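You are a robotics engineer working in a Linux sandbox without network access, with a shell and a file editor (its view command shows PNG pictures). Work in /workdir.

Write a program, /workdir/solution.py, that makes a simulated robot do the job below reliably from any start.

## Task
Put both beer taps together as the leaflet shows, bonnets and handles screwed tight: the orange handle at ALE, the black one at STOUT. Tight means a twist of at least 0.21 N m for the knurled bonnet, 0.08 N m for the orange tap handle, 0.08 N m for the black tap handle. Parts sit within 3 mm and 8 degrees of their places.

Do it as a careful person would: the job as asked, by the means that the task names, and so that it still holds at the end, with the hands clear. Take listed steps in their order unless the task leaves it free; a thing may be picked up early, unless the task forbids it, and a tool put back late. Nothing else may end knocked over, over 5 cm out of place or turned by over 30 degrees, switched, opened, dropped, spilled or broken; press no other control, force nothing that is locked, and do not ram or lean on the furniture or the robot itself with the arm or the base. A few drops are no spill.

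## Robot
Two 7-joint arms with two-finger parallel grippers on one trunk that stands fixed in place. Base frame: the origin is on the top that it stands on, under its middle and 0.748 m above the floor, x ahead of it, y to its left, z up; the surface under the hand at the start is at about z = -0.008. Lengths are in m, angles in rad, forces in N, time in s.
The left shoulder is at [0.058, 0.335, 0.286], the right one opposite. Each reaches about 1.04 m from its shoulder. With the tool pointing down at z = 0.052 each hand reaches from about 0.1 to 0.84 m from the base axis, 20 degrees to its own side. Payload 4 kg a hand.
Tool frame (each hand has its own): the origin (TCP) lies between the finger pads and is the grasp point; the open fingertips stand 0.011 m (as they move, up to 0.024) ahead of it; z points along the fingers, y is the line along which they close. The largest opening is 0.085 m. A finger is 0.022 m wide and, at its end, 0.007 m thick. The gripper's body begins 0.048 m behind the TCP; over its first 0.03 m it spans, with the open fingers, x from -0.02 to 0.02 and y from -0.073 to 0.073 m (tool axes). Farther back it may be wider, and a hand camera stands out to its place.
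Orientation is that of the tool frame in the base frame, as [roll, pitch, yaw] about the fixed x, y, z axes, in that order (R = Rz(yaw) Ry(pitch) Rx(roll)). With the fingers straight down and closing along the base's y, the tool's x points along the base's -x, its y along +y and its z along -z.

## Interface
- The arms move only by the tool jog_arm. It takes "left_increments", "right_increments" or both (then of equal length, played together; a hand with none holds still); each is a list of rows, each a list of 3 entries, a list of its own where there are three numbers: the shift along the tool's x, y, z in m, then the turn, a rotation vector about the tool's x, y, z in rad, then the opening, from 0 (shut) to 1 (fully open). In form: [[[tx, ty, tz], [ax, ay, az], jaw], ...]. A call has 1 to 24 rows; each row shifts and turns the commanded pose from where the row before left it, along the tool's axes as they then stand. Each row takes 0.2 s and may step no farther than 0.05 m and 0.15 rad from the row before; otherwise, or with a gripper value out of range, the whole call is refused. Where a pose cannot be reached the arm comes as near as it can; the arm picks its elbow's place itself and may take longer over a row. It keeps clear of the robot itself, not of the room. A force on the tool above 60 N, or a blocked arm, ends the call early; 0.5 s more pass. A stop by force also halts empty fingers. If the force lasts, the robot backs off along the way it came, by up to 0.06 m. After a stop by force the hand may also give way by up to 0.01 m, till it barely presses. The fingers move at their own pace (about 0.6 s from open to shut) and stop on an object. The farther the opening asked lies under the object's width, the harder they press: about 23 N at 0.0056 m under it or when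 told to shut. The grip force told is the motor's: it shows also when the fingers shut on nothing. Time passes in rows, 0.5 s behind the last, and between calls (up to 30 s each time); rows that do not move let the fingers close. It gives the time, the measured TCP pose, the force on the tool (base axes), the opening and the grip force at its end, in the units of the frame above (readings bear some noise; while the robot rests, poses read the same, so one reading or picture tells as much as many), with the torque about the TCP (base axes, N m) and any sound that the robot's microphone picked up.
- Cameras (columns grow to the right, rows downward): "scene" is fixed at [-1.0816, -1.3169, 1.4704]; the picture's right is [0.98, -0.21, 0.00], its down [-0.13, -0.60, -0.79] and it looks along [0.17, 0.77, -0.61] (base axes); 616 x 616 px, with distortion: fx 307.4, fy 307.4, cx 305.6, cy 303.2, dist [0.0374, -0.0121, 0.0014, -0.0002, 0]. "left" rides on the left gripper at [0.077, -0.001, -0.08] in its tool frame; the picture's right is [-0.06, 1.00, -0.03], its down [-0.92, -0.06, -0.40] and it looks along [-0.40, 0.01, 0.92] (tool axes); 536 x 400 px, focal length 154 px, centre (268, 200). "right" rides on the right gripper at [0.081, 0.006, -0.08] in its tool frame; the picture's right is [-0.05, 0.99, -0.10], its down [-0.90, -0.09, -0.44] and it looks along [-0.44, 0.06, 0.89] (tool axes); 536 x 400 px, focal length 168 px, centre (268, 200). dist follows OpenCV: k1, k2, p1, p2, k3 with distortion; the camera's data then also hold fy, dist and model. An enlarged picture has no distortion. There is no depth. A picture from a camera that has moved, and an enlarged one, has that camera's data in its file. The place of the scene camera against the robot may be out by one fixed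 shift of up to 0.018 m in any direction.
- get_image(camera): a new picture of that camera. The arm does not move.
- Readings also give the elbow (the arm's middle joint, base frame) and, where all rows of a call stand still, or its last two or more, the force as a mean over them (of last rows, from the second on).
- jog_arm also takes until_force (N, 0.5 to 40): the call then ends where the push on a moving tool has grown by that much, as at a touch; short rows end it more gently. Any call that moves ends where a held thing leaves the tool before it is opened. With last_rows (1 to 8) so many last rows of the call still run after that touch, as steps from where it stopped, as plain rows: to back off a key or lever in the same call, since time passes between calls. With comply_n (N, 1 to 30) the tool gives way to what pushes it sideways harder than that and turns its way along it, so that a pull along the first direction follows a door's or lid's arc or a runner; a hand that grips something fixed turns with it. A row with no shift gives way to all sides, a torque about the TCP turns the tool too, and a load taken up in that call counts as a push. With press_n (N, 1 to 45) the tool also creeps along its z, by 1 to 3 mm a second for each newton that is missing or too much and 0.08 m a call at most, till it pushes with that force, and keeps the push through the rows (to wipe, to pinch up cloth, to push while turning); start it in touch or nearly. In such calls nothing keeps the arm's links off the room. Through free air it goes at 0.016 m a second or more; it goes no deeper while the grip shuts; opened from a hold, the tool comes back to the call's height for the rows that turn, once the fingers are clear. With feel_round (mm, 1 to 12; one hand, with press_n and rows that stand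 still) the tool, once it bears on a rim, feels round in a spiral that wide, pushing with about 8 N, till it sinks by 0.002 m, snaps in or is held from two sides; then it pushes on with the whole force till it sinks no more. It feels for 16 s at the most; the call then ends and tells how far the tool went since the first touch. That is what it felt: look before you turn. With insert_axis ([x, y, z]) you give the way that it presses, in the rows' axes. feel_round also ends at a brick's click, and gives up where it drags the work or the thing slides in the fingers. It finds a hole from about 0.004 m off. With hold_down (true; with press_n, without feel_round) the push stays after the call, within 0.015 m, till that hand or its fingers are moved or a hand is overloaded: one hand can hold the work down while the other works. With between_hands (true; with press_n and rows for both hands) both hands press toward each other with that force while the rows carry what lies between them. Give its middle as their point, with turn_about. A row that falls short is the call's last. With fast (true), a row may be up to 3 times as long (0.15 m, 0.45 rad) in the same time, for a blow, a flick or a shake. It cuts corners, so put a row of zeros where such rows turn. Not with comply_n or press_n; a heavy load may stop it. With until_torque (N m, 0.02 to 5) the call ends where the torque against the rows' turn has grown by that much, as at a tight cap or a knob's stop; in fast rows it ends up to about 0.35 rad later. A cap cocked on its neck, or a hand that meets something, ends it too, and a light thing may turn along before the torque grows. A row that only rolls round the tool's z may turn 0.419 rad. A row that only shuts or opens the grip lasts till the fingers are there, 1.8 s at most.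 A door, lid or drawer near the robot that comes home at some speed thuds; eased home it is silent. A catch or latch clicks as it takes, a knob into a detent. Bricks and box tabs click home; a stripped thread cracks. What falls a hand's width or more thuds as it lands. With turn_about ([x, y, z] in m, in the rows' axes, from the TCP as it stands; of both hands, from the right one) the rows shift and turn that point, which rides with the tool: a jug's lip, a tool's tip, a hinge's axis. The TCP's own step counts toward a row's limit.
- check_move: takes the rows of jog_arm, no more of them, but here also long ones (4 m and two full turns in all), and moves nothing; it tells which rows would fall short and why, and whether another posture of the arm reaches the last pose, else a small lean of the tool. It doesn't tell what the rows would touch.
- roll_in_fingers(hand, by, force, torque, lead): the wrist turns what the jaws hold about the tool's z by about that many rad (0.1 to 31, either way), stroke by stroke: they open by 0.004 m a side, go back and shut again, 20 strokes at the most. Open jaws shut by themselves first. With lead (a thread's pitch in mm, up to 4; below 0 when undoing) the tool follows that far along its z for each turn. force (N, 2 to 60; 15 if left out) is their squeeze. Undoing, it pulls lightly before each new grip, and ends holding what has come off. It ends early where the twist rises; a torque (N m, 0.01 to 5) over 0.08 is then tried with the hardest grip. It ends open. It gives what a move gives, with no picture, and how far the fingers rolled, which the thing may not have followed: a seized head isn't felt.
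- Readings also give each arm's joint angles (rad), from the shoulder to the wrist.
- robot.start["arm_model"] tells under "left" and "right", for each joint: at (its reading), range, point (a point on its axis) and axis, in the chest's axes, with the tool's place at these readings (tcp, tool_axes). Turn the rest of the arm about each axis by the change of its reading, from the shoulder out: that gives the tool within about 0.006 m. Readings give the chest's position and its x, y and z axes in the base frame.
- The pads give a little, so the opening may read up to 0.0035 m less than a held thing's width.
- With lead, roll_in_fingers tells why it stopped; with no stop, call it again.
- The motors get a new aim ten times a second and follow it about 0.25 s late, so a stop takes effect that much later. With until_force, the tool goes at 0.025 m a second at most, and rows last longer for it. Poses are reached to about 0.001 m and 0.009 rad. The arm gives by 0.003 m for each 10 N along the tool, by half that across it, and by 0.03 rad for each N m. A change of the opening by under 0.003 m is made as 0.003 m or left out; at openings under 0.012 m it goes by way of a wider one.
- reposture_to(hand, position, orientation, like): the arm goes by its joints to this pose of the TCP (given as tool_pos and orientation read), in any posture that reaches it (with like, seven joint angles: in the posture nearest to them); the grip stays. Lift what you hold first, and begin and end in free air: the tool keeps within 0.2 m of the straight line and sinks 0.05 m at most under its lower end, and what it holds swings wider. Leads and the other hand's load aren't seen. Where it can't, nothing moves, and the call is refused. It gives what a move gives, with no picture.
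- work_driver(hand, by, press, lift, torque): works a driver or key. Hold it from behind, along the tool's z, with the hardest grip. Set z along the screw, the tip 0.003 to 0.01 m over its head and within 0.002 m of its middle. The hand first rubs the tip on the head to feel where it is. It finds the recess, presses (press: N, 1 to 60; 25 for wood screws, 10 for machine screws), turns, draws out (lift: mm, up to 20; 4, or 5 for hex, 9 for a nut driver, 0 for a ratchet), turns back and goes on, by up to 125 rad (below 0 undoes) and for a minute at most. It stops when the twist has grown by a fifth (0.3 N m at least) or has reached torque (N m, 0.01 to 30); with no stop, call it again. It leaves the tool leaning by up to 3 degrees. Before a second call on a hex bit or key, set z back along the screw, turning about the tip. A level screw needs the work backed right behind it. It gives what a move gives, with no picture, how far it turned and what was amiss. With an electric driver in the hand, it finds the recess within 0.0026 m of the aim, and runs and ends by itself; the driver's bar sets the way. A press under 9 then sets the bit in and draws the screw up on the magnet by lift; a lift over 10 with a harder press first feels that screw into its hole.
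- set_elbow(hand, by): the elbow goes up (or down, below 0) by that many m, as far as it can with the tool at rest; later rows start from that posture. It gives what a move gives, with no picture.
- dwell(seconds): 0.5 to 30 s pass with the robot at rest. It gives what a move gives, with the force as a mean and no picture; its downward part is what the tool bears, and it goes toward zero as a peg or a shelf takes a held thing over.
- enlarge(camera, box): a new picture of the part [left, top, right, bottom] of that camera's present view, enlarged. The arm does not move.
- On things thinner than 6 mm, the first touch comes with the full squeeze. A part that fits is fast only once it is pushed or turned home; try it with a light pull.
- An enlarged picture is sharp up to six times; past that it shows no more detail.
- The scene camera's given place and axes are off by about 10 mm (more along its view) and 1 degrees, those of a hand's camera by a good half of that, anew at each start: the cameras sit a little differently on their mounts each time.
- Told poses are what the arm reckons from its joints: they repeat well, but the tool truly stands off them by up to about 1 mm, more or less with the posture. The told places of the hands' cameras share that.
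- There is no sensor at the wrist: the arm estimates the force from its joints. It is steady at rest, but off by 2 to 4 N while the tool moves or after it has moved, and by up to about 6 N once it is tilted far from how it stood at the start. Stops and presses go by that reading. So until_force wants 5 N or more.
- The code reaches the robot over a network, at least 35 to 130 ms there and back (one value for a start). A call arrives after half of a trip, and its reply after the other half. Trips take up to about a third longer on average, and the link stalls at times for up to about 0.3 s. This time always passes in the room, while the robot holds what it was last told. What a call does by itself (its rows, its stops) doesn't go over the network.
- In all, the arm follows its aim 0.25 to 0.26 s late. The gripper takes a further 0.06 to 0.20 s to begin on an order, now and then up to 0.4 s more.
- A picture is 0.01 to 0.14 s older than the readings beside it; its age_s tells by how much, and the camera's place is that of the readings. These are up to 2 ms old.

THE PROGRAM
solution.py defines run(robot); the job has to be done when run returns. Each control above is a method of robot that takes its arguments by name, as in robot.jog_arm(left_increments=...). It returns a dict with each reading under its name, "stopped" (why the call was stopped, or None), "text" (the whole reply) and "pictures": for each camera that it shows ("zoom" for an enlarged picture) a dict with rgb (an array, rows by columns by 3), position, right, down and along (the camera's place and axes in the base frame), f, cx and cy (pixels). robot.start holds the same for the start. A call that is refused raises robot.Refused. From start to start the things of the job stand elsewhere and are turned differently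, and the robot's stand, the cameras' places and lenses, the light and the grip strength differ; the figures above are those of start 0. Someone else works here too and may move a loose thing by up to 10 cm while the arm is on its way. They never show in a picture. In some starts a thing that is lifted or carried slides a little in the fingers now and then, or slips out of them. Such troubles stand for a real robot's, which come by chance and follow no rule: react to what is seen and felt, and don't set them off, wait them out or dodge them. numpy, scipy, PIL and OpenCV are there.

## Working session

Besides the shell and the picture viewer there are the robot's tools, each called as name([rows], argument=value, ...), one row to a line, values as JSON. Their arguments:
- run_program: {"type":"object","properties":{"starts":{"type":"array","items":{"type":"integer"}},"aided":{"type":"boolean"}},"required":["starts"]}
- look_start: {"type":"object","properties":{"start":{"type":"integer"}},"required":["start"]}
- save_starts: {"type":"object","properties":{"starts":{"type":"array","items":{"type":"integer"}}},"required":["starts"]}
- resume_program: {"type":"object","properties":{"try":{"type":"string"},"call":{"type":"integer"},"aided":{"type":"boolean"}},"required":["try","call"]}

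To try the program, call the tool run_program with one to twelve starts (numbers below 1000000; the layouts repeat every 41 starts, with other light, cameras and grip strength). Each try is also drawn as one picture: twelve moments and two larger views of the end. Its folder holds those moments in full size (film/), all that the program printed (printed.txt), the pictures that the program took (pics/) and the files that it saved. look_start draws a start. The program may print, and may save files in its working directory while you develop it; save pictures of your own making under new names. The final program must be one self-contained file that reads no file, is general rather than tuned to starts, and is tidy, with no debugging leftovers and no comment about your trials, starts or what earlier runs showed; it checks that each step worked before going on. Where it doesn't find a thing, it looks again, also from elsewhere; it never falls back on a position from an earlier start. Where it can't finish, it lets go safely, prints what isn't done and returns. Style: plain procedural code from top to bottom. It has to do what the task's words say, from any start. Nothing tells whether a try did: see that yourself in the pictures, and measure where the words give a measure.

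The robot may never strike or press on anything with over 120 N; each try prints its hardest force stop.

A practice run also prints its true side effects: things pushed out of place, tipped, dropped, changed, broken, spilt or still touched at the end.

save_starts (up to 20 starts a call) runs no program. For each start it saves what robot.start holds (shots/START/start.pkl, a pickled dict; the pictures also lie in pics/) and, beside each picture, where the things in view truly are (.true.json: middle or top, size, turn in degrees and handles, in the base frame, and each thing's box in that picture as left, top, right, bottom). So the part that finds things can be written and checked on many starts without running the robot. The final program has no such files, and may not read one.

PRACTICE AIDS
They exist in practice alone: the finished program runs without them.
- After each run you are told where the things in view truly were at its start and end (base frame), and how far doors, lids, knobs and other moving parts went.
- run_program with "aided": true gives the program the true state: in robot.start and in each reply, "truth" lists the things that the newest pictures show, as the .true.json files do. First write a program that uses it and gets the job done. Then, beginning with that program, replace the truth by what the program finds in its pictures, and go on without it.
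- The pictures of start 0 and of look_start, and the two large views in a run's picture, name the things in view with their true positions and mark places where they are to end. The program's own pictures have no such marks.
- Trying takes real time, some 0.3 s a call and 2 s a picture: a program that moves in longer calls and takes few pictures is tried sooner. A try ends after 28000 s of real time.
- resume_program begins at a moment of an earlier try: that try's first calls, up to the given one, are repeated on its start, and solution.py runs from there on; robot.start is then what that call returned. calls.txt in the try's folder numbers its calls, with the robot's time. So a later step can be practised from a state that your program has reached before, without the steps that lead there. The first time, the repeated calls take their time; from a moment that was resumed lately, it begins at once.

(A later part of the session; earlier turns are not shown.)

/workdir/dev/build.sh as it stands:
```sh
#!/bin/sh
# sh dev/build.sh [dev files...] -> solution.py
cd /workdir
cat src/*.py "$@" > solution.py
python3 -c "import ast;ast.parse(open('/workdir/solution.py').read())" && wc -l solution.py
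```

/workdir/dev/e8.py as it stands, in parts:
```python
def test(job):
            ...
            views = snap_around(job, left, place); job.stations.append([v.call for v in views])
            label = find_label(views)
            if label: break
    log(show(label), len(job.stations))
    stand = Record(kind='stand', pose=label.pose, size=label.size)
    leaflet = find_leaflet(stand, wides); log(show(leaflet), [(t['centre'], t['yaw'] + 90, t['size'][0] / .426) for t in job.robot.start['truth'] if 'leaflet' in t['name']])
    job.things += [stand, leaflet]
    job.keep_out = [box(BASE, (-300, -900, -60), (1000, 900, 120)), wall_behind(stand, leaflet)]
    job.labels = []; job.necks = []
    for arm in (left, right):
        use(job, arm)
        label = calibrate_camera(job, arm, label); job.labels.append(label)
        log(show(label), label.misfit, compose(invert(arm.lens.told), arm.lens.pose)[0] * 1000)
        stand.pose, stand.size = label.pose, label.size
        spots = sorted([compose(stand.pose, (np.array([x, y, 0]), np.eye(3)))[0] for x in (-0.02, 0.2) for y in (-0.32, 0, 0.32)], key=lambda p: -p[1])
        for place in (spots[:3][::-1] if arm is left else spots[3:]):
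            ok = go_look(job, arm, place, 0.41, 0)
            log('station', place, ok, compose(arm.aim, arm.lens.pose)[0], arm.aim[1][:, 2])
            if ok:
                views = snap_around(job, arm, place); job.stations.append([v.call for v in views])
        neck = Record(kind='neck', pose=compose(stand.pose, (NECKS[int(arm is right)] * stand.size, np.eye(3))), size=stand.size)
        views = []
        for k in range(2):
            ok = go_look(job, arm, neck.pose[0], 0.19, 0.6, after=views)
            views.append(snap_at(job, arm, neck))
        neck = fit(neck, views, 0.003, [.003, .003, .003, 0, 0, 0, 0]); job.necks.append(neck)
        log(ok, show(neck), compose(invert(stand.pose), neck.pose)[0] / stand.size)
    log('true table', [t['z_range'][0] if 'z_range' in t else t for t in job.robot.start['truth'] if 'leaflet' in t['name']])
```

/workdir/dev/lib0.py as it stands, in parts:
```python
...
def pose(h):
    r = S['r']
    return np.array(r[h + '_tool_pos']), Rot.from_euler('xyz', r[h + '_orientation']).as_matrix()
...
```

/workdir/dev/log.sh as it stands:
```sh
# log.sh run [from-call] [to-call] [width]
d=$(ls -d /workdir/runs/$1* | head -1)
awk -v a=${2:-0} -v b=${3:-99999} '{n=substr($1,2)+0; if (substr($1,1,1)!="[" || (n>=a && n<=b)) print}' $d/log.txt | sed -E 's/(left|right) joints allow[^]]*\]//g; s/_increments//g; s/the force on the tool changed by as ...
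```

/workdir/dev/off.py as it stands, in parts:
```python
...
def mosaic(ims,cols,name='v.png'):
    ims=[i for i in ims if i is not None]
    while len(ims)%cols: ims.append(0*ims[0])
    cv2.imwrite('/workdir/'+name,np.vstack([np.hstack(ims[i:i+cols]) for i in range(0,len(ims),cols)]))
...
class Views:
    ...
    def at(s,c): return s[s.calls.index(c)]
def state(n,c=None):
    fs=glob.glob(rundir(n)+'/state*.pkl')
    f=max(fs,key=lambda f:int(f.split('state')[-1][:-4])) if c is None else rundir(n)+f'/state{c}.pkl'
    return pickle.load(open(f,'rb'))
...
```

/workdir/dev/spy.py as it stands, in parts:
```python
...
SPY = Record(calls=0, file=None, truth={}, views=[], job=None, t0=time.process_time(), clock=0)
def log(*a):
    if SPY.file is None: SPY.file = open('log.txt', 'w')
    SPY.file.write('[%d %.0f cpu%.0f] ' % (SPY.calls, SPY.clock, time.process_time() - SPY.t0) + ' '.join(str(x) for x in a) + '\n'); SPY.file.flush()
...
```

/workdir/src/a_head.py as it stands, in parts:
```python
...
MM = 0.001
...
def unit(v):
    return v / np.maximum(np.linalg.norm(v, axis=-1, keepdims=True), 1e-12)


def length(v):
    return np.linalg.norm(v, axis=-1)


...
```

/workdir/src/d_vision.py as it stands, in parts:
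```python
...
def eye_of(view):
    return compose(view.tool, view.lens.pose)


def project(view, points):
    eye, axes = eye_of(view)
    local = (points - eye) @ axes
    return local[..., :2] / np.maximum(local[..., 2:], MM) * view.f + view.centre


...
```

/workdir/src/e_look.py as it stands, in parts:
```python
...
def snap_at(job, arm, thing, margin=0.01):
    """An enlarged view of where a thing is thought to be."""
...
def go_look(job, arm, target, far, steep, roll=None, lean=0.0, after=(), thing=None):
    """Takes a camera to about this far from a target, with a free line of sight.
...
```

run_program(starts=[42,49,71,80], aided=true)

```text
start 42: the program ran to its end; ended at 126 s after 104 calls; force stops 0; side effects: none; picture: runs/021_start42/film.png
truly, at the start (base frame, m): brass collar middle [0.316, -0.096, 0.001], turned 175.0 degrees; tap lever middle [0.297, -0.249, 0.035], turned 97.0 degrees; bearing washer middle [0.233, -0.246, 0.026], turned -83.0 degrees; orange tap handle middle [0.39, -0.272, 0.009], turned -138.0 degrees; knurled bonnet middle [0.224, -0.194, 0.01], turned 64.0 degrees; black tap handle middle [0.165, 0.061, 0.009], turned 94.0 degrees; tap leaflet middle [0.537, -0.114, 0.125], turned -94.0 degrees; drying board middle [0.271, -0.3, 0.012], turned -83.0 degrees
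truly, at the end (base frame, m): tap lever middle [0.15, 0.212, 0.035], turned -95.0 degrees; bearing washer middle [0.09, 0.234, 0.026], turned -91.0 degrees; brass collar middle [0.316, -0.096, 0.001], turned 175.0 degrees; tap lever middle [0.297, -0.249, 0.035], turned 97.0 degrees; bearing washer middle [0.233, -0.246, 0.026], turned -83.0 degrees; brass collar middle [0.089, -0.128, 0.001], turned 12.0 degrees; knurled bonnet middle [0.079, 0.17, 0.024], turned -24.0 degrees; orange tap handle middle [0.39, -0.272, 0.009], turned -138.0 degrees; knurled bonnet middle [0.224, -0.194, 0.01], turned 64.0 degrees; black tap handle middle [0.165, 0.061, 0.009], turned 94.0 degrees; drying board middle [0.271, -0.3, 0.012], turned -83.0 degrees; tap leaflet middle [0.537, -0.114, 0.125], turned -94.0 degrees; drying board middle [0.111, 0.171, 0.012], turned -100.0 degrees

start 49: the program ran to its end; ended at 136 s after 107 calls; force stops 0; side effects: none; picture: runs/021_start49/film.png
truly, at the start (base frame, m): tap lever middle [0.283, 0.372, 0.035], turned 89.0 degrees; bearing washer middle [0.225, 0.383, 0.027], turned 86.0 degrees; brass collar middle [0.468, 0.314, 0.004], turned -114.0 degrees; tap lever middle [0.225, -0.115, 0.035], turned -84.0 degrees; bearing washer middle [0.166, -0.118, 0.027], turned 112.0 degrees; brass collar middle [0.401, -0.222, 0.004], turned 77.0 degrees; knurled bonnet middle [0.228, 0.328, 0.025], turned -115.0 degrees; orange tap handle middle [0.288, -0.208, 0.022], turned 42.0 degrees; knurled bonnet middle [0.101, -0.157, 0.007], turned -68.0 degrees; black tap handle middle [0.324, 0.194, 0.014], turned 130.0 degrees; tap leaflet middle [0.586, 0.115, 0.13], turned -100.0 degrees; drying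 board middle [0.205, -0.164, 0.014], turned -78.0 degrees; drying board middle [0.253, 0.328, 0.014], turned -91.0 degrees
truly, at the end (base frame, m): tap lever middle [0.283, 0.372, 0.035], turned 89.0 degrees; bearing washer middle [0.225, 0.383, 0.027], turned 86.0 degrees; brass collar middle [0.468, 0.314, 0.004], turned -114.0 degrees; tap lever middle [0.225, -0.115, 0.035], turned -84.0 degrees; bearing washer middle [0.166, -0.118, 0.027], turned 112.0 degrees; brass collar middle [0.401, -0.222, 0.004], turned 77.0 degrees; knurled bonnet middle [0.228, 0.328, 0.025], turned -115.0 degrees; orange tap handle middle [0.288, -0.208, 0.022], turned 42.0 degrees; knurled bonnet middle [0.101, -0.157, 0.007], turned -68.0 degrees; black tap handle middle [0.324, 0.194, 0.014], turned 130.0 degrees; tap leaflet middle [0.586, 0.115, 0.13], turned -100.0 degrees; drying board middle [0.253, 0.328, 0.014], turned -91.0 degrees; drying board middle [0.205, -0.164, 0.014], turned -78.0 degrees

start 71: the program ran to its end; ended at 130 s after 107 calls; force stops 0; side effects: none; picture: runs/021_start71/film.png
truly, at the start (base frame, m): tap lever middle [0.278, 0.306, 0.033], turned 96.0 degrees; bearing washer middle [0.217, 0.311, 0.025], turned -73.0 degrees; brass collar middle [0.259, 0.007, 0.006], turned -128.0 degrees; tap lever middle [0.254, -0.216, 0.033], turned 86.0 degrees; knurled bonnet middle [0.215, 0.238, 0.023], turned 78.0 degrees; orange tap handle middle [0.417, -0.306, 0.008], turned 2.0 degrees; knurled bonnet middle [0.246, -0.14, 0.007], turned -67.0 degrees; black tap handle middle [0.287, 0.128, 0.019], turned -147.0 degrees; tap leaflet middle [0.607, 0.051, 0.133], turned -94.0 degrees; drying board middle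 [0.253, 0.258, 0.011], turned -84.0 degrees; drying board middle [0.221, -0.26, 0.011], turned -94.0 degrees
truly, at the end (base frame, m): tap lever middle [0.278, 0.306, 0.033], turned 96.0 degrees; bearing washer middle [0.217, 0.311, 0.025], turned -73.0 degrees; brass collar middle [0.259, 0.007, 0.006], turned -128.0 degrees; tap lever middle [0.254, -0.216, 0.033], turned 86.0 degrees; bearing washer middle [0.194, -0.202, 0.025], turned -90.0 degrees; brass collar middle [0.17, -0.28, 0.019], turned 50.0 degrees; knurled bonnet middle [0.215, 0.238, 0.023], turned 78.0 degrees; orange tap handle middle [0.417, -0.306, 0.008], turned 2.0 degrees; knurled bonnet middle [0.246, -0.14, 0.007], turned -67.0 degrees; black tap handle middle [0.287, 0.128, 0.019], turned -147.0 degrees; drying board middle [0.221, -0.26, 0.011], turned -94.0 degrees; drying board middle [0.253, 0.258, 0.011], turned -84.0 degrees; tap leaflet middle [0.607, 0.051, 0.133], turned -94.0 degrees

start 80: the program ran to its end; ended at 123 s after 107 calls; force stops 0; side effects: none; picture: runs/021_start80/film.png
truly, at the start (base frame, m): tap lever middle [0.24, 0.03, 0.029], turned -171.0 degrees; bearing washer middle [0.239, -0.029, 0.02], turned 24.0 degrees; brass collar middle [0.647, -0.064, -0.003], turned 129.0 degrees; tap lever middle [0.74, 0.094, 0.029], turned -148.0 degrees; bearing washer middle [0.763, 0.04, 0.02], turned -163.0 degrees; brass collar middle [0.166, 0.131, -0.003], turned 106.0 degrees; knurled bonnet middle [0.277, 0.021, 0.018], turned -141.0 degrees; orange tap handle middle [0.129, -0.06, 0.004], turned -127.0 degrees; knurled bonnet middle [0.289, 0.085, 0.001], turned 48.0 degrees; black tap handle middle [0.701, -0.095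, 0.004], turned -63.0 degrees; tap leaflet middle [0.462, -0.282, 0.128], turned -178.0 degrees; drying board middle [0.288, 0.008, 0.007], turned 9.0 degrees
truly, at the end (base frame, m): tap lever middle [0.24, 0.03, 0.029], turned -171.0 degrees; bearing washer middle [0.239, -0.029, 0.02], turned 24.0 degrees; brass collar middle [0.647, -0.064, -0.003], turned 129.0 degrees; tap lever middle [0.74, 0.094, 0.029], turned -148.0 degrees; brass collar middle [0.166, 0.131, -0.003], turned 106.0 degrees; knurled bonnet middle [0.277, 0.021, 0.018], turned -141.0 degrees; orange tap handle middle [0.129, -0.06, 0.004], turned -127.0 degrees; knurled bonnet middle [0.289, 0.085, 0.001], turned 48.0 degrees; black tap handle middle [0.701, -0.095, 0.004], turned -63.0 degrees; drying board middle [0.288, 0.008, 0.007], turned 9.0 degrees; tap leaflet middle [0.462, -0.282, 0.128], turned -178.0 degrees
```

```bash
cd /workdir && for s in 42 49 71 80; do echo == $s; sh dev/log.sh 021_start$s 0 999 170 | grep -v "  \. " | grep -v station | cut -c1-200; done; du -sh runs/021_start42; df -h /workdir | tail -1
```

```text
== 42
[7 20 cpu0] parked True False True
[15 27 cpu1] label p [ 138.5 -102.8    0. ] z [-0.  0.  1.] yaw 5.9 size 1.065 score 0.00 seen 0.0 1
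[15 27 cpu2] leaflet p [ 539.2 -113.8   -5. ] z [-0.  0.  1.] yaw -3.5 size 0.965 score 0.68 seen 2.6 [([0.537, -0.114, 0.125], -4.0, 0.9553990610328638)]
[33 53 cpu4] label p [ 137.3 -103.5    1.8] z [0. 0. 1.] yaw 6.0 size 1.056 score 0.00 seen 0.0 0.40404215132406296 [-1.098  -2.6527  0.9616]
[57 72 cpu5] True neck p [201.2 -34.9  91.1] z [ 0. -0.  1.] yaw 6.0 size 1.056 score 0.71 seen 2.0 [66.9444 58.2898 84.6393]
[80 107 cpu6] label p [ 137.3 -103.3    1.7] z [0. 0. 1.] yaw 5.9 size 1.055 score 0.00 seen 0.0 0.37283437437093125 [ -0.6433   2.5816 -10.3898]
[104 126 cpu7] True neck p [ 214.3 -156.6   90.8] z [0. 0. 1.] yaw 5.9 size 1.055 score 0.71 seen 2.0 [ 67.379  -57.7609  84.5063]
[104 126 cpu7] true table [{'name': 'tap leaflet', 'centre': [0.537, -0.114, 0.125], 'size': [0.407, 0.187, 0.257], 'yaw': -94.0, 'tilt': 0, 'foot_top_z': [-0.004, 0.253]
[104 126 cpu7] CHECKPOINT 104 end
== 49
[10 23 cpu0] parked True True True
[18 29 cpu1] label p [260.3  69.4  -0. ] z [0. 0. 1.] yaw -6.1 size 0.971 score 0.00 seen 0.0 1
[18 29 cpu2] leaflet p [591.3 118.9  -5. ] z [0. 0. 1.] yaw -8.9 size 0.980 score 0.57 seen 1.7 [([0.586, 0.115, 0.13], -10.0, 0.9718309859154929)]
[36 58 cpu4] label p [261.5  66.7   4.1] z [0. 0. 1.] yaw -6.5 size 0.973 score 0.00 seen 0.0 0.23714146752148507 [-5.2299  2.6986 -2.8573]
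[60 77 cpu5] True neck p [333.1 115.7  86.4] z [-0. -0.  1.] yaw -6.5 size 0.973 score 0.67 seen 2.0 [67.3311 58.3711 84.6006]
[83 118 cpu6] label p [262.2  66.9   4.5] z [0. 0. 1.] yaw -6.7 size 0.977 score 0.00 seen 0.0 0.3953831341250704 [-0.3221  1.1565 -2.1375]
[107 136 cpu7] True neck p [320.7   3.   87.5] z [0. 0. 1.] yaw -6.7 size 0.977 score 0.68 seen 2.0 [ 67.1204 -57.8831  85.025 ]
[107 136 cpu7] true table [{'name': 'tap leaflet', 'centre': [0.586, 0.115, 0.13], 'size': [0.414, 0.19, 0.262], 'yaw': -100.0, 'tilt': 0, 'foot_top_z': [-0.001, 0.261]}]
[107 136 cpu7] CHECKPOINT 107 end
== 71
[10 22 cpu0] parked True True True
[18 29 cpu1] label p [222.  -16.5   0. ] z [-0.  0.  1.] yaw -0.4 size 1.020 score 0.00 seen 0.0 1
[18 29 cpu2] leaflet p [610.9  56.6  -5. ] z [-0.  0.  1.] yaw -4.2 size 1.021 score 0.76 seen 1.8 [([0.607, 0.051, 0.133], -4.0, 1.0211267605633803)]
[36 53 cpu4] label p [221.3 -18.1   0.8] z [0. 0. 1.] yaw -0.7 size 1.020 score 0.00 seen 0.0 0.2835251845597111 [-5.1577  3.1409 -0.3688]
[60 70 cpu4] True neck p [290.4  40.3  87.2] z [-0. -0.  1.] yaw -0.7 size 1.020 score 0.65 seen 2.0 [67.0685 57.9949 84.6375]
[83 112 cpu6] label p [221.2 -18.6   1.2] z [0. 0. 1.] yaw -0.8 size 1.020 score 0.00 seen 0.0 0.4717580004448412 [-4.2954 -1.7912 -8.2786]
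[107 130 cpu6] True neck p [288.9 -78.5  87.6] z [-0. -0.  1.] yaw -0.8 size 1.020 score 0.66 seen 2.0 [ 67.1458 -57.8665  84.7415]
[107 130 cpu6] true table [{'name': 'tap leaflet', 'centre': [0.607, 0.051, 0.133], 'size': [0.435, 0.2, 0.275], 'yaw': -94.0, 'tilt': 0, 'foot_top_z': [-0.004, 0.271]}]
[107 130 cpu6] CHECKPOINT 107 end
== 80
[10 19 cpu0] parked True True True
[18 26 cpu1] label p [503.6  92.9  -0. ] z [-0.  0.  1.] yaw -87.9 size 0.940 score 0.00 seen 0.0 1
[18 26 cpu2] leaflet p [ 467.9 -276.9   -5. ] z [0. 0. 1.] yaw -89.6 size 1.002 score 0.48 seen 2.0 [([0.462, -0.282, 0.128], -88.0, 1.0093896713615023)]
[36 50 cpu4] label p [500.7  96.3  -2. ] z [0. 0. 1.] yaw -87.4 size 0.971 score 0.00 seen 0.0 0.3642202712256212 [ -1.502   -1.9636 -18.2674]
[60 68 cpu5] True neck p [560.1  33.9  80.2] z [-0. -0.  1.] yaw -87.4 size 0.971 score 0.69 seen 2.0 [66.9619 58.0525 84.5877]
[83 105 cpu6] label p [500.8  95.9  -2.2] z [0. 0. 1.] yaw -87.3 size 0.973 score 0.00 seen 0.0 0.3657935748120781 [1.1969 5.1189 0.3911]
[107 122 cpu7] True neck p [447.7  28.   80.4] z [-0.  0.  1.] yaw -87.3 size 0.973 score 0.78 seen 2.0 [ 67.1403 -57.8972  84.8179]
[107 122 cpu7] true table [{'name': 'tap leaflet', 'centre': [0.462, -0.282, 0.128], 'size': [0.43, 0.197, 0.271], 'yaw': -178.0, 'tilt': 0, 'foot_top_z': [-0.007, 0.264]
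[107 122 cpu7] CHECKPOINT 107 end
18M	runs/021_start42
/dev/vda        252G  1.9G   80G   3% /
```

```bash
cd /workdir && python3 - <<'E'
s=open('dev/e8.py').read()
a=s.index("        neck = Record(")
s=s[:a]+'''        T = {}
        for v in SPY.views:
            for t in v['truth'] or []: T[t['name'], tuple(t['centre'])] = t
        for t in T.values():
            p = np.array(t['centre'])
            mine = (p[1] > 0) == (arm is left)
            if 'leaflet' in t['name'] or 'board' in t['name'] or not mine: continue
            views = []
            for k in range(2):
                ok = go_look(job, arm, p, 0.27, 0.45, after=views)
                views.append(snap_at(job, arm, Record(kind='bonnet', size=MM, pose=(p, np.eye(3))), 0.06 if 'handle' in t['name'] else 0.02))
                log(t['name'], ok, length(eye_of(views[-1])[0] - p), unit(eye_of(views[-1])[0] - p), arm.aim[1][:, 2])
            job.close.append((t, [v.call for v in views]))
'''
s=s.replace("job.necks = []","job.close = []")
open('dev/e9.py','w').write(s)
E
sh dev/build.sh dev/spy.py dev/e9.py
```

```text
1012 solution.py
```

run_program(starts=[82,83,85,86,90,101,102,104], aided=true)

```text
start 82: the program ran to its end; ended at 176 s after 157 calls; force stops 0; side effects: none; picture: runs/022_start82/film.png
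truly, at the start (base frame, m): tap lever middle [0.409, 0.261, 0.029], turned 68.0 degrees; bearing washer middle [0.357, 0.292, 0.02], turned -117.0 degrees; brass collar middle [0.294, 0.327, -0.003], turned 1.0 degrees; tap lever middle [0.374, -0.293, 0.029], turned 78.0 degrees; bearing washer middle [0.317, -0.271, 0.02], turned -116.0 degrees; brass collar middle [0.344, -0.057, -0.003], turned -145.0 degrees; orange tap handle middle [0.503, -0.368, 0.004], turned -4.0 degrees; knurled bonnet middle [0.151, -0.272, 0.0], turned -36.0 degrees; black tap handle middle [0.444, 0.143, 0.004], turned -170.0 degrees; tap leaflet middle [0.571, -0.06, 0.126], turned -97.0 degrees; drying board middle [0.364, 0.23, 0.007], turned -112.0 degrees; drying board middle [0.335, -0.331, 0.007], turned -102.0 degrees
truly, at the end (base frame, m): tap lever middle [0.409, 0.261, 0.029], turned 68.0 degrees; bearing washer middle [0.357, 0.292, 0.02], turned -117.0 degrees; brass collar middle [0.294, 0.327, -0.003], turned 1.0 degrees; tap lever middle [0.374, -0.293, 0.029], turned 78.0 degrees; bearing washer middle [0.317, -0.271, 0.02], turned -116.0 degrees; knurled bonnet middle [0.185, 0.22, 0.0], turned -23.0 degrees; orange tap handle middle [0.503, -0.368, 0.004], turned -4.0 degrees; knurled bonnet middle [0.151, -0.272, 0.0], turned -36.0 degrees; black tap handle middle [0.444, 0.143, 0.004], turned -170.0 degrees; drying board middle [0.335, -0.331, 0.007], turned -102.0 degrees; tap leaflet middle [0.571, -0.06, 0.126], turned -97.0 degrees

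start 83: the program ran to its end; ended at 172 s after 155 calls; force stops 0; side effects: none; picture: runs/022_start83/film.png
truly, at the start (base frame, m): brass collar middle [0.316, -0.096, 0.001], turned 175.0 degrees; tap lever middle [0.297, -0.249, 0.035], turned 97.0 degrees; bearing washer middle [0.233, -0.246, 0.026], turned -83.0 degrees; orange tap handle middle [0.391, -0.272, 0.009], turned -138.0 degrees; knurled bonnet middle [0.224, -0.194, 0.01], turned 64.0 degrees; black tap handle middle [0.165, 0.061, 0.009], turned 94.0 degrees; tap leaflet middle [0.537, -0.114, 0.125], turned -94.0 degrees; drying board middle [0.271, -0.3, 0.012], turned -83.0 degrees
truly, at the end (base frame, m): tap lever middle [0.15, 0.212, 0.035], turned -95.0 degrees; bearing washer middle [0.09, 0.234, 0.026], turned -91.0 degrees; brass collar middle [0.316, -0.096, 0.001], turned 175.0 degrees; tap lever middle [0.297, -0.249, 0.035], turned 97.0 degrees; bearing washer middle [0.233, -0.246, 0.026], turned -83.0 degrees; brass collar middle [0.089, -0.128, 0.001], turned 12.0 degrees; knurled bonnet middle [0.079, 0.17, 0.024], turned -24.0 degrees; orange tap handle middle [0.391, -0.272, 0.009], turned -138.0 degrees; knurled bonnet middle [0.224, -0.194, 0.01], turned 64.0 degrees; black tap handle middle [0.165, 0.061, 0.009], turned 94.0 degrees; drying board middle [0.271, -0.3, 0.012], turned -83.0 degrees; drying board middle [0.111, 0.171, 0.012], turned -100.0 degrees; tap leaflet middle [0.537, -0.114, 0.125], turned -94.0 degrees

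start 85: the program ran to its end; ended at 170 s after 153 calls; force stops 0; side effects: none; picture: runs/022_start85/film.png
truly, at the start (base frame, m): tap lever middle [0.368, 0.217, 0.026], turned 91.0 degrees; brass collar middle [0.401, -0.16, -0.004], turned -138.0 degrees; brass collar middle [0.394, -0.324, -0.004], turned -102.0 degrees; orange tap handle middle [0.33, -0.363, 0.003], turned 7.0 degrees; black tap handle middle [0.376, 0.058, 0.003], turned 121.0 degrees; tap leaflet middle [0.589, -0.041, 0.133], turned -85.0 degrees; drying board middle [0.341, 0.174, 0.005], turned -89.0 degrees
truly, at the end (base frame, m): tap lever middle [0.368, 0.217, 0.026], turned 91.0 degrees; bearing washer middle [0.312, 0.225, 0.018], turned -95.0 degrees; brass collar middle [0.401, -0.16, -0.004], turned -138.0 degrees; tap lever middle [0.214, -0.318, 0.026], turned 87.0 degrees; bearing washer middle [0.159, -0.304, 0.018], turned -109.0 degrees; brass collar middle [0.394, -0.324, -0.004], turned -102.0 degrees; knurled bonnet middle [0.204, 0.11, -0.001], turned 133.0 degrees; orange tap handle middle [0.33, -0.363, 0.003], turned 7.0 degrees; knurled bonnet middle [0.265, -0.187, -0.001], turned -48.0 degrees; black tap handle middle [0.376, 0.058, 0.003], turned 121.0 degrees; drying board middle [0.183, -0.357, 0.005], turned -95.0 degrees; drying board middle [0.341, 0.174, 0.005], turned -89.0 degrees; tap leaflet middle [0.589, -0.041, 0.133], turned -85.0 degrees

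start 86: the program ran to its end; ended at 163 s after 155 calls; force stops 0; side effects: none; picture: runs/022_start86/film.png
truly, at the start (base frame, m): tap lever middle [0.352, 0.292, 0.025], turned -47.0 degrees; bearing washer middle [0.308, 0.256, 0.017], turned 122.0 degrees; brass collar middle [0.282, 0.029, 0.0], turned -162.0 degrees; tap lever middle [0.306, -0.183, 0.025], turned 112.0 degrees; bearing washer middle [0.251, -0.196, 0.017], turned -51.0 degrees; brass collar middle [0.415, -0.212, -0.005], turned 17.0 degrees; knurled bonnet middle [0.358, 0.228, 0.015], turned 152.0 degrees; orange tap handle middle [0.369, -0.321, 0.011], turned -28.0 degrees; knurled bonnet middle [0.277, -0.298, 0.015], turned -67.0 degrees; black tap handle middle [0.448, 0.2, 0.013], turned -13.0 degrees; tap leaflet middle [0.549, -0.059, 0.115], turned -81.0 degrees; drying board middle [0.296, -0.232, 0.004], turned -68.0 degrees; drying board middle [0.364, 0.243, 0.004], turned -42.0 degrees
truly, at the end (base frame, m): tap lever middle [0.352, 0.292, 0.025], turned -47.0 degrees; bearing washer middle [0.308, 0.256, 0.017], turned 122.0 degrees; brass collar middle [0.282, 0.029, 0.0], turned -162.0 degrees; tap lever middle [0.306, -0.183, 0.025], turned 112.0 degrees; bearing washer middle [0.251, -0.196, 0.017], turned -51.0 degrees; brass collar middle [0.415, -0.212, -0.005], turned 17.0 degrees; knurled bonnet middle [0.358, 0.228, 0.015], turned 152.0 degrees; orange tap handle middle [0.369, -0.321, 0.011], turned -28.0 degrees; knurled bonnet middle [0.277, -0.298, 0.015], turned -67.0 degrees; black tap handle middle [0.448, 0.2, 0.013], turned -13.0 degrees; drying board middle [0.296, -0.232, 0.004], turned -68.0 degrees; tap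 leaflet middle [0.549, -0.059, 0.115], turned -81.0 degrees

start 90: the program ran to its end; ended at 189 s after 157 calls; force stops 0; side effects: none; picture: runs/022_start90/film.png
truly, at the start (base frame, m): tap lever middle [0.283, 0.372, 0.035], turned 89.0 degrees; bearing washer middle [0.225, 0.383, 0.027], turned 86.0 degrees; brass collar middle [0.467, 0.314, 0.004], turned -113.0 degrees; tap lever middle [0.225, -0.115, 0.035], turned -84.0 degrees; bearing washer middle [0.166, -0.118, 0.027], turned 112.0 degrees; brass collar middle [0.401, -0.222, 0.004], turned 77.0 degrees; knurled bonnet middle [0.228, 0.328, 0.025], turned -115.0 degrees; orange tap handle middle [0.288, -0.208, 0.022], turned 42.0 degrees; knurled bonnet middle [0.101, -0.157, 0.007], turned -68.0 degrees; black tap handle middle [0.324, 0.194, 0.014], turned 130.0 degrees; tap leaflet middle [0.586, 0.115, 0.13], turned -100.0 degrees; drying board middle [0.205, -0.164, 0.014], turned -78.0 degrees; drying board middle [0.253, 0.328, 0.014], turned -91.0 degrees
truly, at the end (base frame, m): tap lever middle [0.283, 0.372, 0.035], turned 89.0 degrees; bearing washer middle [0.225, 0.383, 0.027], turned 86.0 degrees; brass collar middle [0.467, 0.314, 0.004], turned -113.0 degrees; tap lever middle [0.225, -0.115, 0.035], turned -84.0 degrees; bearing washer middle [0.166, -0.118, 0.027], turned 112.0 degrees; brass collar middle [0.401, -0.222, 0.004], turned 77.0 degrees; knurled bonnet middle [0.228, 0.328, 0.025], turned -115.0 degrees; orange tap handle middle [0.288, -0.208, 0.022], turned 42.0 degrees; knurled bonnet middle [0.101, -0.157, 0.007], turned -68.0 degrees; black tap handle middle [0.324, 0.194, 0.014], turned 130.0 degrees; drying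 board middle [0.205, -0.164, 0.014], turned -78.0 degrees

start 101: the program ran to its end; ended at 184 s after 156 calls; force stops 0; side effects: none; picture: runs/022_start101/film.png
truly, at the start (base frame, m): tap lever middle [0.313, 0.191, 0.025], turned -94.0 degrees; bearing washer middle [0.258, 0.203, 0.017], turned -91.0 degrees; brass collar middle [0.373, -0.186, -0.005], turned 140.0 degrees; tap lever middle [0.246, -0.252, 0.025], turned 93.0 degrees; bearing washer middle [0.191, -0.248, 0.017], turned 104.0 degrees; brass collar middle [0.274, -0.431, -0.005], turned 100.0 degrees; knurled bonnet middle [0.18, 0.248, -0.002], turned -145.0 degrees; orange tap handle middle [0.215, -0.295, 0.018], turned -47.0 degrees; knurled bonnet middle [0.31, -0.175, 0.003], turned 117.0 degrees; black tap handle middle [0.314, 0.145, 0.018], turned 77.0 degrees; tap leaflet middle [0.581, -0.056, 0.134], turned -67.0 degrees; drying board middle [0.283, 0.151, 0.004], turned -93.0 degrees; drying board middle [0.221, -0.298, 0.004], turned -87.0 degrees
truly, at the end (base frame, m): tap lever middle [0.313, 0.191, 0.025], turned -94.0 degrees; bearing washer middle [0.258, 0.203, 0.017], turned -91.0 degrees; brass collar middle [0.373, -0.186, -0.005], turned 140.0 degrees; tap lever middle [0.246, -0.252, 0.025], turned 93.0 degrees; bearing washer middle [0.191, -0.248, 0.017], turned 104.0 degrees; brass collar middle [0.274, -0.431, -0.005], turned 100.0 degrees; knurled bonnet middle [0.18, 0.248, -0.002], turned -145.0 degrees; orange tap handle middle [0.215, -0.295, 0.018], turned -47.0 degrees; knurled bonnet middle [0.31, -0.175, 0.003], turned 117.0 degrees; black tap handle middle [0.314, 0.145, 0.018], turned 77.0 degrees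; tap leaflet middle [0.581, -0.056, 0.134], turned -67.0 degrees; drying board middle [0.221, -0.298, 0.004], turned -87.0 degrees; drying board middle [0.283, 0.151, 0.004], turned -93.0 degrees

start 102: the program ran to its end; ended at 165 s after 155 calls; force stops 0; side effects: none; picture: runs/022_start102/film.png
truly, at the start (base frame, m): tap lever middle [0.433, 0.239, 0.033], turned 75.0 degrees; bearing washer middle [0.378, 0.264, 0.025], turned 87.0 degrees; brass collar middle [0.405, 0.053, 0.004], turned -33.0 degrees; tap lever middle [0.407, -0.277, 0.033], turned 65.0 degrees; bearing washer middle [0.357, -0.243, 0.025], turned -112.0 degrees; brass collar middle [0.199, -0.104, 0.001], turned -112.0 degrees; knurled bonnet middle [0.232, 0.277, 0.005], turned -166.0 degrees; orange tap handle middle [0.348, -0.294, 0.026], turned 13.0 degrees; knurled bonnet middle [0.207, -0.206, 0.005], turned -176.0 degrees; black tap handle middle [0.329, 0.182, 0.025], turned 73.0 degrees; drying board middle [0.393, 0.203, 0.011], turned -105.0 degrees; tap leaflet middle [0.629, -0.136, 0.128], turned -92.0 degrees; drying board middle [0.361, -0.305, 0.011], turned -115.0 degrees
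truly, at the end (base frame, m): tap lever middle [0.433, 0.239, 0.033], turned 75.0 degrees; bearing washer middle [0.378, 0.264, 0.025], turned 87.0 degrees; tap lever middle [0.407, -0.277, 0.033], turned 65.0 degrees; bearing washer middle [0.357, -0.243, 0.025], turned -112.0 degrees; brass collar middle [0.199, -0.104, 0.001], turned -112.0 degrees; knurled bonnet middle [0.232, 0.277, 0.005], turned -166.0 degrees; orange tap handle middle [0.348, -0.294, 0.026], turned 13.0 degrees; knurled bonnet middle [0.207, -0.206, 0.005], turned -176.0 degrees; black tap handle middle [0.329, 0.182, 0.025], turned 73.0 degrees; drying board middle [0.361, -0.305, 0.011], turned -115.0 degrees

start 104: the program ran to its end; ended at 173 s after 155 calls; force stops 0; side effects: none; picture: runs/022_start104/film.png
truly, at the start (base frame, m): tap lever middle [0.354, -0.301, 0.031], turned -77.0 degrees; bearing washer middle [0.417, -0.297, 0.022], turned 103.0 degrees; brass collar middle [0.273, -0.017, 0.003], turned 130.0 degrees; tap lever middle [0.216, 0.237, 0.031], turned -64.0 degrees; bearing washer middle [0.275, 0.259, 0.022], turned -64.0 degrees; brass collar middle [0.208, -0.242, -0.002], turned -79.0 degrees; knurled bonnet middle [0.397, -0.256, 0.02], turned 64.0 degrees; orange tap handle middle [0.378, -0.444, 0.005], turned -87.0 degrees; knurled bonnet middle [0.213, -0.193, 0.002], turned 99.0 degrees; black tap handle middle [0.41, 0.13, 0.005], turned 168.0 degrees; tap leaflet middle [0.625, 0.121, 0.136], turned -99.0 degrees; drying board middle [0.373, -0.249, 0.008], turned 103.0 degrees
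truly, at the end (base frame, m): tap lever middle [0.354, -0.301, 0.031], turned -77.0 degrees; bearing washer middle [0.417, -0.297, 0.022], turned 103.0 degrees; brass collar middle [0.273, -0.017, 0.003], turned 130.0 degrees; tap lever middle [0.216, 0.237, 0.031], turned -64.0 degrees; bearing washer middle [0.275, 0.259, 0.022], turned -64.0 degrees; brass collar middle [0.208, -0.242, -0.002], turned -79.0 degrees; knurled bonnet middle [0.397, -0.256, 0.02], turned 64.0 degrees; orange tap handle middle [0.378, -0.444, 0.005], turned -87.0 degrees; knurled bonnet middle [0.213, -0.193, 0.002], turned 99.0 degrees; black tap handle middle [0.41, 0.13, 0.005], turned 168.0 degrees; drying board middle [0.373, -0.249, 0.008], turned 103.0 degrees
```

run_program(starts=[111,112,114,118,119,121], aided=true)

```text
start 111: the program ran to its end; ended at 175 s after 155 calls; force stops 0; side effects: none; picture: runs/023_start111/film.png
truly, at the start (base frame, m): tap lever middle [0.332, 0.24, 0.03], turned 85.0 degrees; bearing washer middle [0.277, 0.252, 0.022], turned -111.0 degrees; tap lever middle [0.345, -0.187, 0.03], turned 95.0 degrees; bearing washer middle [0.289, -0.183, 0.022], turned 115.0 degrees; brass collar middle [0.291, -0.358, 0.0], turned 85.0 degrees; knurled bonnet middle [0.175, 0.258, 0.003], turned -154.0 degrees; orange tap handle middle [0.349, -0.232, 0.023], turned -65.0 degrees; knurled bonnet middle [0.266, -0.122, 0.006], turned -57.0 degrees; black tap handle middle [0.356, 0.215, 0.023], turned -116.0 degrees; tap leaflet middle [0.573, -0.144, 0.131], turned -90.0 degrees; drying board middle [0.3, 0.198, 0.009], turned -95.0 degrees; drying board middle [0.321, -0.232, 0.009], turned -85.0 degrees
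truly, at the end (base frame, m): bearing washer middle [0.277, 0.252, 0.022], turned -111.0 degrees; tap lever middle [0.345, -0.187, 0.03], turned 95.0 degrees; bearing washer middle [0.289, -0.183, 0.022], turned 115.0 degrees; brass collar middle [0.291, -0.358, 0.0], turned 85.0 degrees; knurled bonnet middle [0.175, 0.258, 0.003], turned -154.0 degrees; orange tap handle middle [0.349, -0.232, 0.023], turned -65.0 degrees; knurled bonnet middle [0.266, -0.122, 0.006], turned -57.0 degrees; black tap handle middle [0.356, 0.215, 0.023], turned -116.0 degrees; drying board middle [0.321, -0.232, 0.009], turned -85.0 degrees; drying board middle [0.3, 0.198, 0.009], turned -95.0 degrees; tap leaflet middle [0.573, -0.144, 0.131], turned -90.0 degrees

start 112: the program ran to its end; ended at 179 s after 156 calls; force stops 0; side effects: none; picture: runs/023_start112/film.png
truly, at the start (base frame, m): tap lever middle [0.278, 0.307, 0.033], turned 96.0 degrees; bearing washer middle [0.216, 0.311, 0.025], turned -73.0 degrees; brass collar middle [0.259, 0.007, 0.006], turned -128.0 degrees; tap lever middle [0.255, -0.216, 0.033], turned 86.0 degrees; bearing washer middle [0.194, -0.202, 0.025], turned -90.0 degrees; brass collar middle [0.171, -0.28, 0.019], turned 50.0 degrees; knurled bonnet middle [0.214, 0.238, 0.023], turned 78.0 degrees; orange tap handle middle [0.417, -0.306, 0.008], turned 2.0 degrees; knurled bonnet middle [0.246, -0.14, 0.007], turned -67.0 degrees; black tap handle middle [0.287, 0.128, 0.019], turned -147.0 degrees; drying board middle [0.253, 0.258, 0.011], turned -84.0 degrees; tap leaflet middle [0.607, 0.051, 0.133], turned -94.0 degrees; drying board middle [0.221, -0.26, 0.011], turned -94.0 degrees
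truly, at the end (base frame, m): tap lever middle [0.278, 0.307, 0.033], turned 96.0 degrees; bearing washer middle [0.216, 0.311, 0.025], turned -73.0 degrees; brass collar middle [0.259, 0.007, 0.006], turned -128.0 degrees; tap lever middle [0.255, -0.216, 0.033], turned 86.0 degrees; bearing washer middle [0.194, -0.202, 0.025], turned -90.0 degrees; brass collar middle [0.171, -0.28, 0.019], turned 50.0 degrees; knurled bonnet middle [0.214, 0.238, 0.023], turned 78.0 degrees; orange tap handle middle [0.417, -0.306, 0.008], turned 2.0 degrees; knurled bonnet middle [0.246, -0.14, 0.007], turned -67.0 degrees; black tap handle middle [0.287, 0.128, 0.019], turned -147.0 degrees; drying board middle [0.221, -0.26, 0.011], turned -94.0 degrees; drying board middle [0.253, 0.258, 0.011], turned -84.0 degrees

start 114: the program ran to its end; ended at 169 s after 155 calls; force stops 0; side effects: none; picture: runs/023_start114/film.png
truly, at the start (base frame, m): tap lever middle [0.254, 0.203, 0.032], turned 93.0 degrees; bearing washer middle [0.194, 0.214, 0.023], turned 101.0 degrees; brass collar middle [0.235, 0.27, -0.001], turned -3.0 degrees; tap lever middle [0.31, -0.279, 0.032], turned -92.0 degrees; bearing washer middle [0.25, -0.265, 0.023], turned -90.0 degrees; brass collar middle [0.325, -0.107, -0.001], turned -100.0 degrees; knurled bonnet middle [0.214, 0.127, 0.021], turned -110.0 degrees; orange tap handle middle [0.36, -0.369, 0.015], turned 41.0 degrees; knurled bonnet middle [0.167, -0.271, 0.003], turned -81.0 degrees; black tap handle middle [0.237, 0.056, 0.021], turned -46.0 degrees; tap leaflet middle [0.544, -0.036, 0.127], turned -93.0 degrees; drying board middle [0.277, -0.322, 0.009], turned -94.0 degrees; drying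 board middle [0.222, 0.158, 0.009], turned -92.0 degrees
truly, at the end (base frame, m): tap lever middle [0.254, 0.203, 0.032], turned 93.0 degrees; bearing washer middle [0.194, 0.214, 0.023], turned 101.0 degrees; brass collar middle [0.235, 0.27, -0.001], turned -3.0 degrees; tap lever middle [0.31, -0.279, 0.032], turned -92.0 degrees; bearing washer middle [0.25, -0.265, 0.023], turned -90.0 degrees; brass collar middle [0.325, -0.107, -0.001], turned -100.0 degrees; knurled bonnet middle [0.214, 0.127, 0.021], turned -110.0 degrees; orange tap handle middle [0.36, -0.369, 0.015], turned 41.0 degrees; knurled bonnet middle [0.167, -0.271, 0.003], turned -81.0 degrees; black tap handle middle [0.237, 0.056, 0.021], turned -46.0 degrees; drying board middle [0.277, -0.322, 0.009], turned -94.0 degrees; drying board middle [0.222, 0.158, 0.009], turned -92.0 degrees

start 118: the program ran to its end; ended at 192 s after 157 calls; force stops 0; side effects: none; picture: runs/023_start118/film.png
truly, at the start (base frame, m): tap lever middle [0.232, -0.386, 0.025], turned -94.0 degrees; bearing washer middle [0.287, -0.399, 0.017], turned -103.0 degrees; brass collar middle [0.419, -0.119, -0.004], turned -164.0 degrees; tap lever middle [0.367, 0.124, 0.025], turned -78.0 degrees; bearing washer middle [0.423, 0.126, 0.017], turned -72.0 degrees; brass collar middle [0.367, -0.257, -0.004], turned 54.0 degrees; knurled bonnet middle [0.19, 0.264, -0.001], turned 141.0 degrees; orange tap handle middle [0.202, -0.349, 0.017], turned 109.0 degrees; knurled bonnet middle [0.155, -0.248, -0.001], turned -17.0 degrees; black tap handle middle [0.306, -0.257, 0.013], turned 54.0 degrees; drying board middle [0.386, 0.17, 0.005], turned 102.0 degrees;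 tap leaflet middle [0.605, -0.053, 0.119], turned -106.0 degrees; drying board middle [0.263, -0.347, 0.005], turned 86.0 degrees
truly, at the end (base frame, m): tap lever middle [0.232, -0.386, 0.025], turned -94.0 degrees; bearing washer middle [0.287, -0.399, 0.017], turned -103.0 degrees; brass collar middle [0.419, -0.119, -0.004], turned -164.0 degrees; tap lever middle [0.367, 0.124, 0.025], turned -78.0 degrees; bearing washer middle [0.423, 0.126, 0.017], turned -72.0 degrees; brass collar middle [0.367, -0.257, -0.004], turned 54.0 degrees; knurled bonnet middle [0.19, 0.264, -0.001], turned 141.0 degrees; orange tap handle middle [0.202, -0.349, 0.017], turned 109.0 degrees; knurled bonnet middle [0.155, -0.248, -0.001], turned -17.0 degrees; black tap handle middle [0.306, -0.257, 0.013], turned 54.0 degrees; tap leaflet middle [0.605, -0.053, 0.119], turned -106.0 degrees; drying board middle [0.263, -0.347, 0.005], turned 86.0 degrees; drying board middle [0.386, 0.17, 0.005], turned 102.0 degrees

start 119: the program ran to its end; ended at 189 s after 157 calls; force stops 0; side effects: none; picture: runs/023_start119/film.png
truly, at the start (base frame, m): tap lever middle [0.174, -0.388, 0.03], turned -94.0 degrees; bearing washer middle [0.236, -0.402, 0.021], turned 95.0 degrees; brass collar middle [0.182, -0.269, 0.015], turned -148.0 degrees; tap lever middle [0.282, 0.133, 0.03], turned 116.0 degrees; bearing washer middle [0.341, 0.156, 0.021], turned -78.0 degrees; brass collar middle [0.345, -0.356, -0.004], turned 32.0 degrees; knurled bonnet middle [0.134, 0.21, 0.0], turned 21.0 degrees; orange tap handle middle [0.373, -0.271, 0.003], turned -112.0 degrees; knurled bonnet middle [0.226, -0.184, 0.003], turned -56.0 degrees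; black tap handle middle [0.202, -0.328, 0.022], turned 41.0 degrees; tap leaflet middle [0.506, 0.047, 0.123], turned -89.0 degrees; drying board middle [0.208, -0.343, 0.007], turned 86.0 degrees; drying board middle [0.285, 0.189, 0.007], turned 120.0 degrees
truly, at the end (base frame, m): tap lever middle [0.174, -0.388, 0.03], turned -94.0 degrees; bearing washer middle [0.236, -0.402, 0.021], turned 95.0 degrees; brass collar middle [0.182, -0.269, 0.015], turned -148.0 degrees; tap lever middle [0.282, 0.133, 0.03], turned 116.0 degrees; bearing washer middle [0.341, 0.156, 0.021], turned -78.0 degrees; brass collar middle [0.345, -0.356, -0.004], turned 32.0 degrees; knurled bonnet middle [0.134, 0.21, 0.0], turned 21.0 degrees; orange tap handle middle [0.373, -0.271, 0.003], turned -112.0 degrees; knurled bonnet middle [0.226, -0.184, 0.003], turned -56.0 degrees; black tap handle middle [0.202, -0.328, 0.022], turned 41.0 degrees; drying board middle [0.208, -0.343, 0.007], turned 86.0 degrees; tap leaflet middle [0.506, 0.047, 0.123], turned -89.0 degrees; drying board middle [0.285, 0.189, 0.007], turned 120.0 degrees

start 121: the program ran to its end; ended at 180 s after 156 calls; force stops 0; side effects: none; picture: runs/023_start121/film.png
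truly, at the start (base frame, m): tap lever middle [0.24, 0.03, 0.029], turned -171.0 degrees; bearing washer middle [0.239, -0.029, 0.02], turned 24.0 degrees; brass collar middle [0.647, -0.064, -0.003], turned 129.0 degrees; tap lever middle [0.74, 0.094, 0.029], turned -148.0 degrees; brass collar middle [0.166, 0.131, -0.003], turned 106.0 degrees; knurled bonnet middle [0.277, 0.021, 0.018], turned -141.0 degrees; orange tap handle middle [0.129, -0.06, 0.004], turned -127.0 degrees; knurled bonnet middle [0.289, 0.085, 0.001], turned 48.0 degrees; black tap handle middle [0.701, -0.095, 0.004], turned -63.0 degrees; tap leaflet middle [0.462, -0.282, 0.128], turned -178.0 degrees; drying board middle [0.288, 0.008, 0.007], turned 9.0 degrees
truly, at the end (base frame, m): bearing washer middle [0.239, -0.029, 0.02], turned 24.0 degrees; brass collar middle [0.647, -0.064, -0.003], turned 129.0 degrees; tap lever middle [0.74, 0.094, 0.029], turned -148.0 degrees; bearing washer middle [0.763, 0.04, 0.02], turned -163.0 degrees; brass collar middle [0.166, 0.131, -0.003], turned 106.0 degrees; knurled bonnet middle [0.277, 0.021, 0.018], turned -141.0 degrees; orange tap handle middle [0.129, -0.06, 0.004], turned -127.0 degrees; knurled bonnet middle [0.289, 0.085, 0.001], turned 48.0 degrees; black tap handle middle [0.701, -0.095, 0.004], turned -63.0 degrees; drying board middle [0.793, 0.093, 0.007], turned 32.0 degrees; tap leaflet middle [0.462, -0.282, 0.128], turned -178.0 degrees
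```

```bash
cd /workdir && cat >> dev/off.py <<'E'
RUNS=[os.path.basename(d) for d in sorted(glob.glob('/workdir/runs/02[23]_*'),key=lambda d:int(d.split('start')[-1]))]
def dataset(run):
    V=Views(run);job=state(run)
    T={}
    for v in V.V:
        for t in v['truth'] or []: T[t['name'],tuple(t['centre'])]=t
    return V,job,list(T.values())
E
cat > dev/q.py <<'E'
from off import *
ims=[]
for r in RUNS:
    V,job,T=dataset(r)
    a,b=job.labels
    tz=[t['foot_top_z'][0] for t in T if 'leaflet' in t['name']][0]
    print(r,int(r.split('start')[1])%41,len(job.stations),len(job.close),((a.pose[0]-b.pose[0])*1000).round(1),round(a.size*1000,3),round(b.size*1000,3),round((a.pose[0][2]-tz)*1000,1))
    for t,calls in job.close:
        if ('handle' in t['name'] and abs(t['tilt']-88)>1) or (('bonnet' in t['name'] or 'collar' in t['name']) and t['tilt']>3):
            v=V.at(calls[0]);c=project(v,np.array(t['centre']));h=(0.075 if 'handle' in t['name'] else 0.04)*v.f/length(eye_of(v)[0]-t['centre']);k=110/h
            im=cv2.warpAffine(v.rgb[...,::-1],np.array([[k,0,110-k*c[0]],[0,k,110-k*c[1]]]),(220,220),flags=cv2.INTER_AREA)
            im=(255*(im/255.)**0.7).astype(np.uint8)
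            cv2.putText(im,'%s %d'%(r[9:],t['tilt']),(3,12),0,.45,(0,255,255));ims.append(im)
mosaic(ims,6)
E
cd dev && python3 q.py; grep -h "False" ../runs/02[23]_*/log.txt | grep -v "  \. " | cut -c1-100
```

```text
022_start82 0 7 10 [-0.2 -0.3 -0.7] 0.998 0.995 4.3
022_start83 1 7 10 [-0.5 -0.3 -0.3] 1.055 1.055 5.7
022_start85 3 7 10 [-0.6 -0.1 -0.3] 0.929 0.931 3.9
022_start86 4 7 10 [-0.6  0.8  0. ] 0.928 0.929 5.2
022_start90 8 7 10 [ 0.7  0.1 -0.7] 0.977 0.979 5.0
022_start101 19 7 10 [-0.3 -0.5 -0. ] 0.925 0.924 4.6
022_start102 20 7 10 [ 0.3 -0.3  0.3] 0.998 0.998 6.0
022_start104 22 7 10 [-0.1  0.4  0.5] 1.036 1.035 5.6
023_start111 29 7 10 [ 0.7  0.4 -0. ] 0.937 0.935 4.5
023_start112 30 7 10 [-0.2  0.1 -0.6] 1.019 1.02 5.1
023_start114 32 7 10 [ 0.3  0.  -0.5] 1.011 1.01 5.4
023_start118 36 7 10 [ 0.   0.6 -0.2] 0.922 0.924 4.7
023_start119 37 7 10 [ 0.4 -0.5  0.4] 1.046 1.045 6.0
023_start121 39 7 10 [-5.3  0.9 -7.2] 0.972 0.974 4.7
[7 22 cpu0] parked True False True
```

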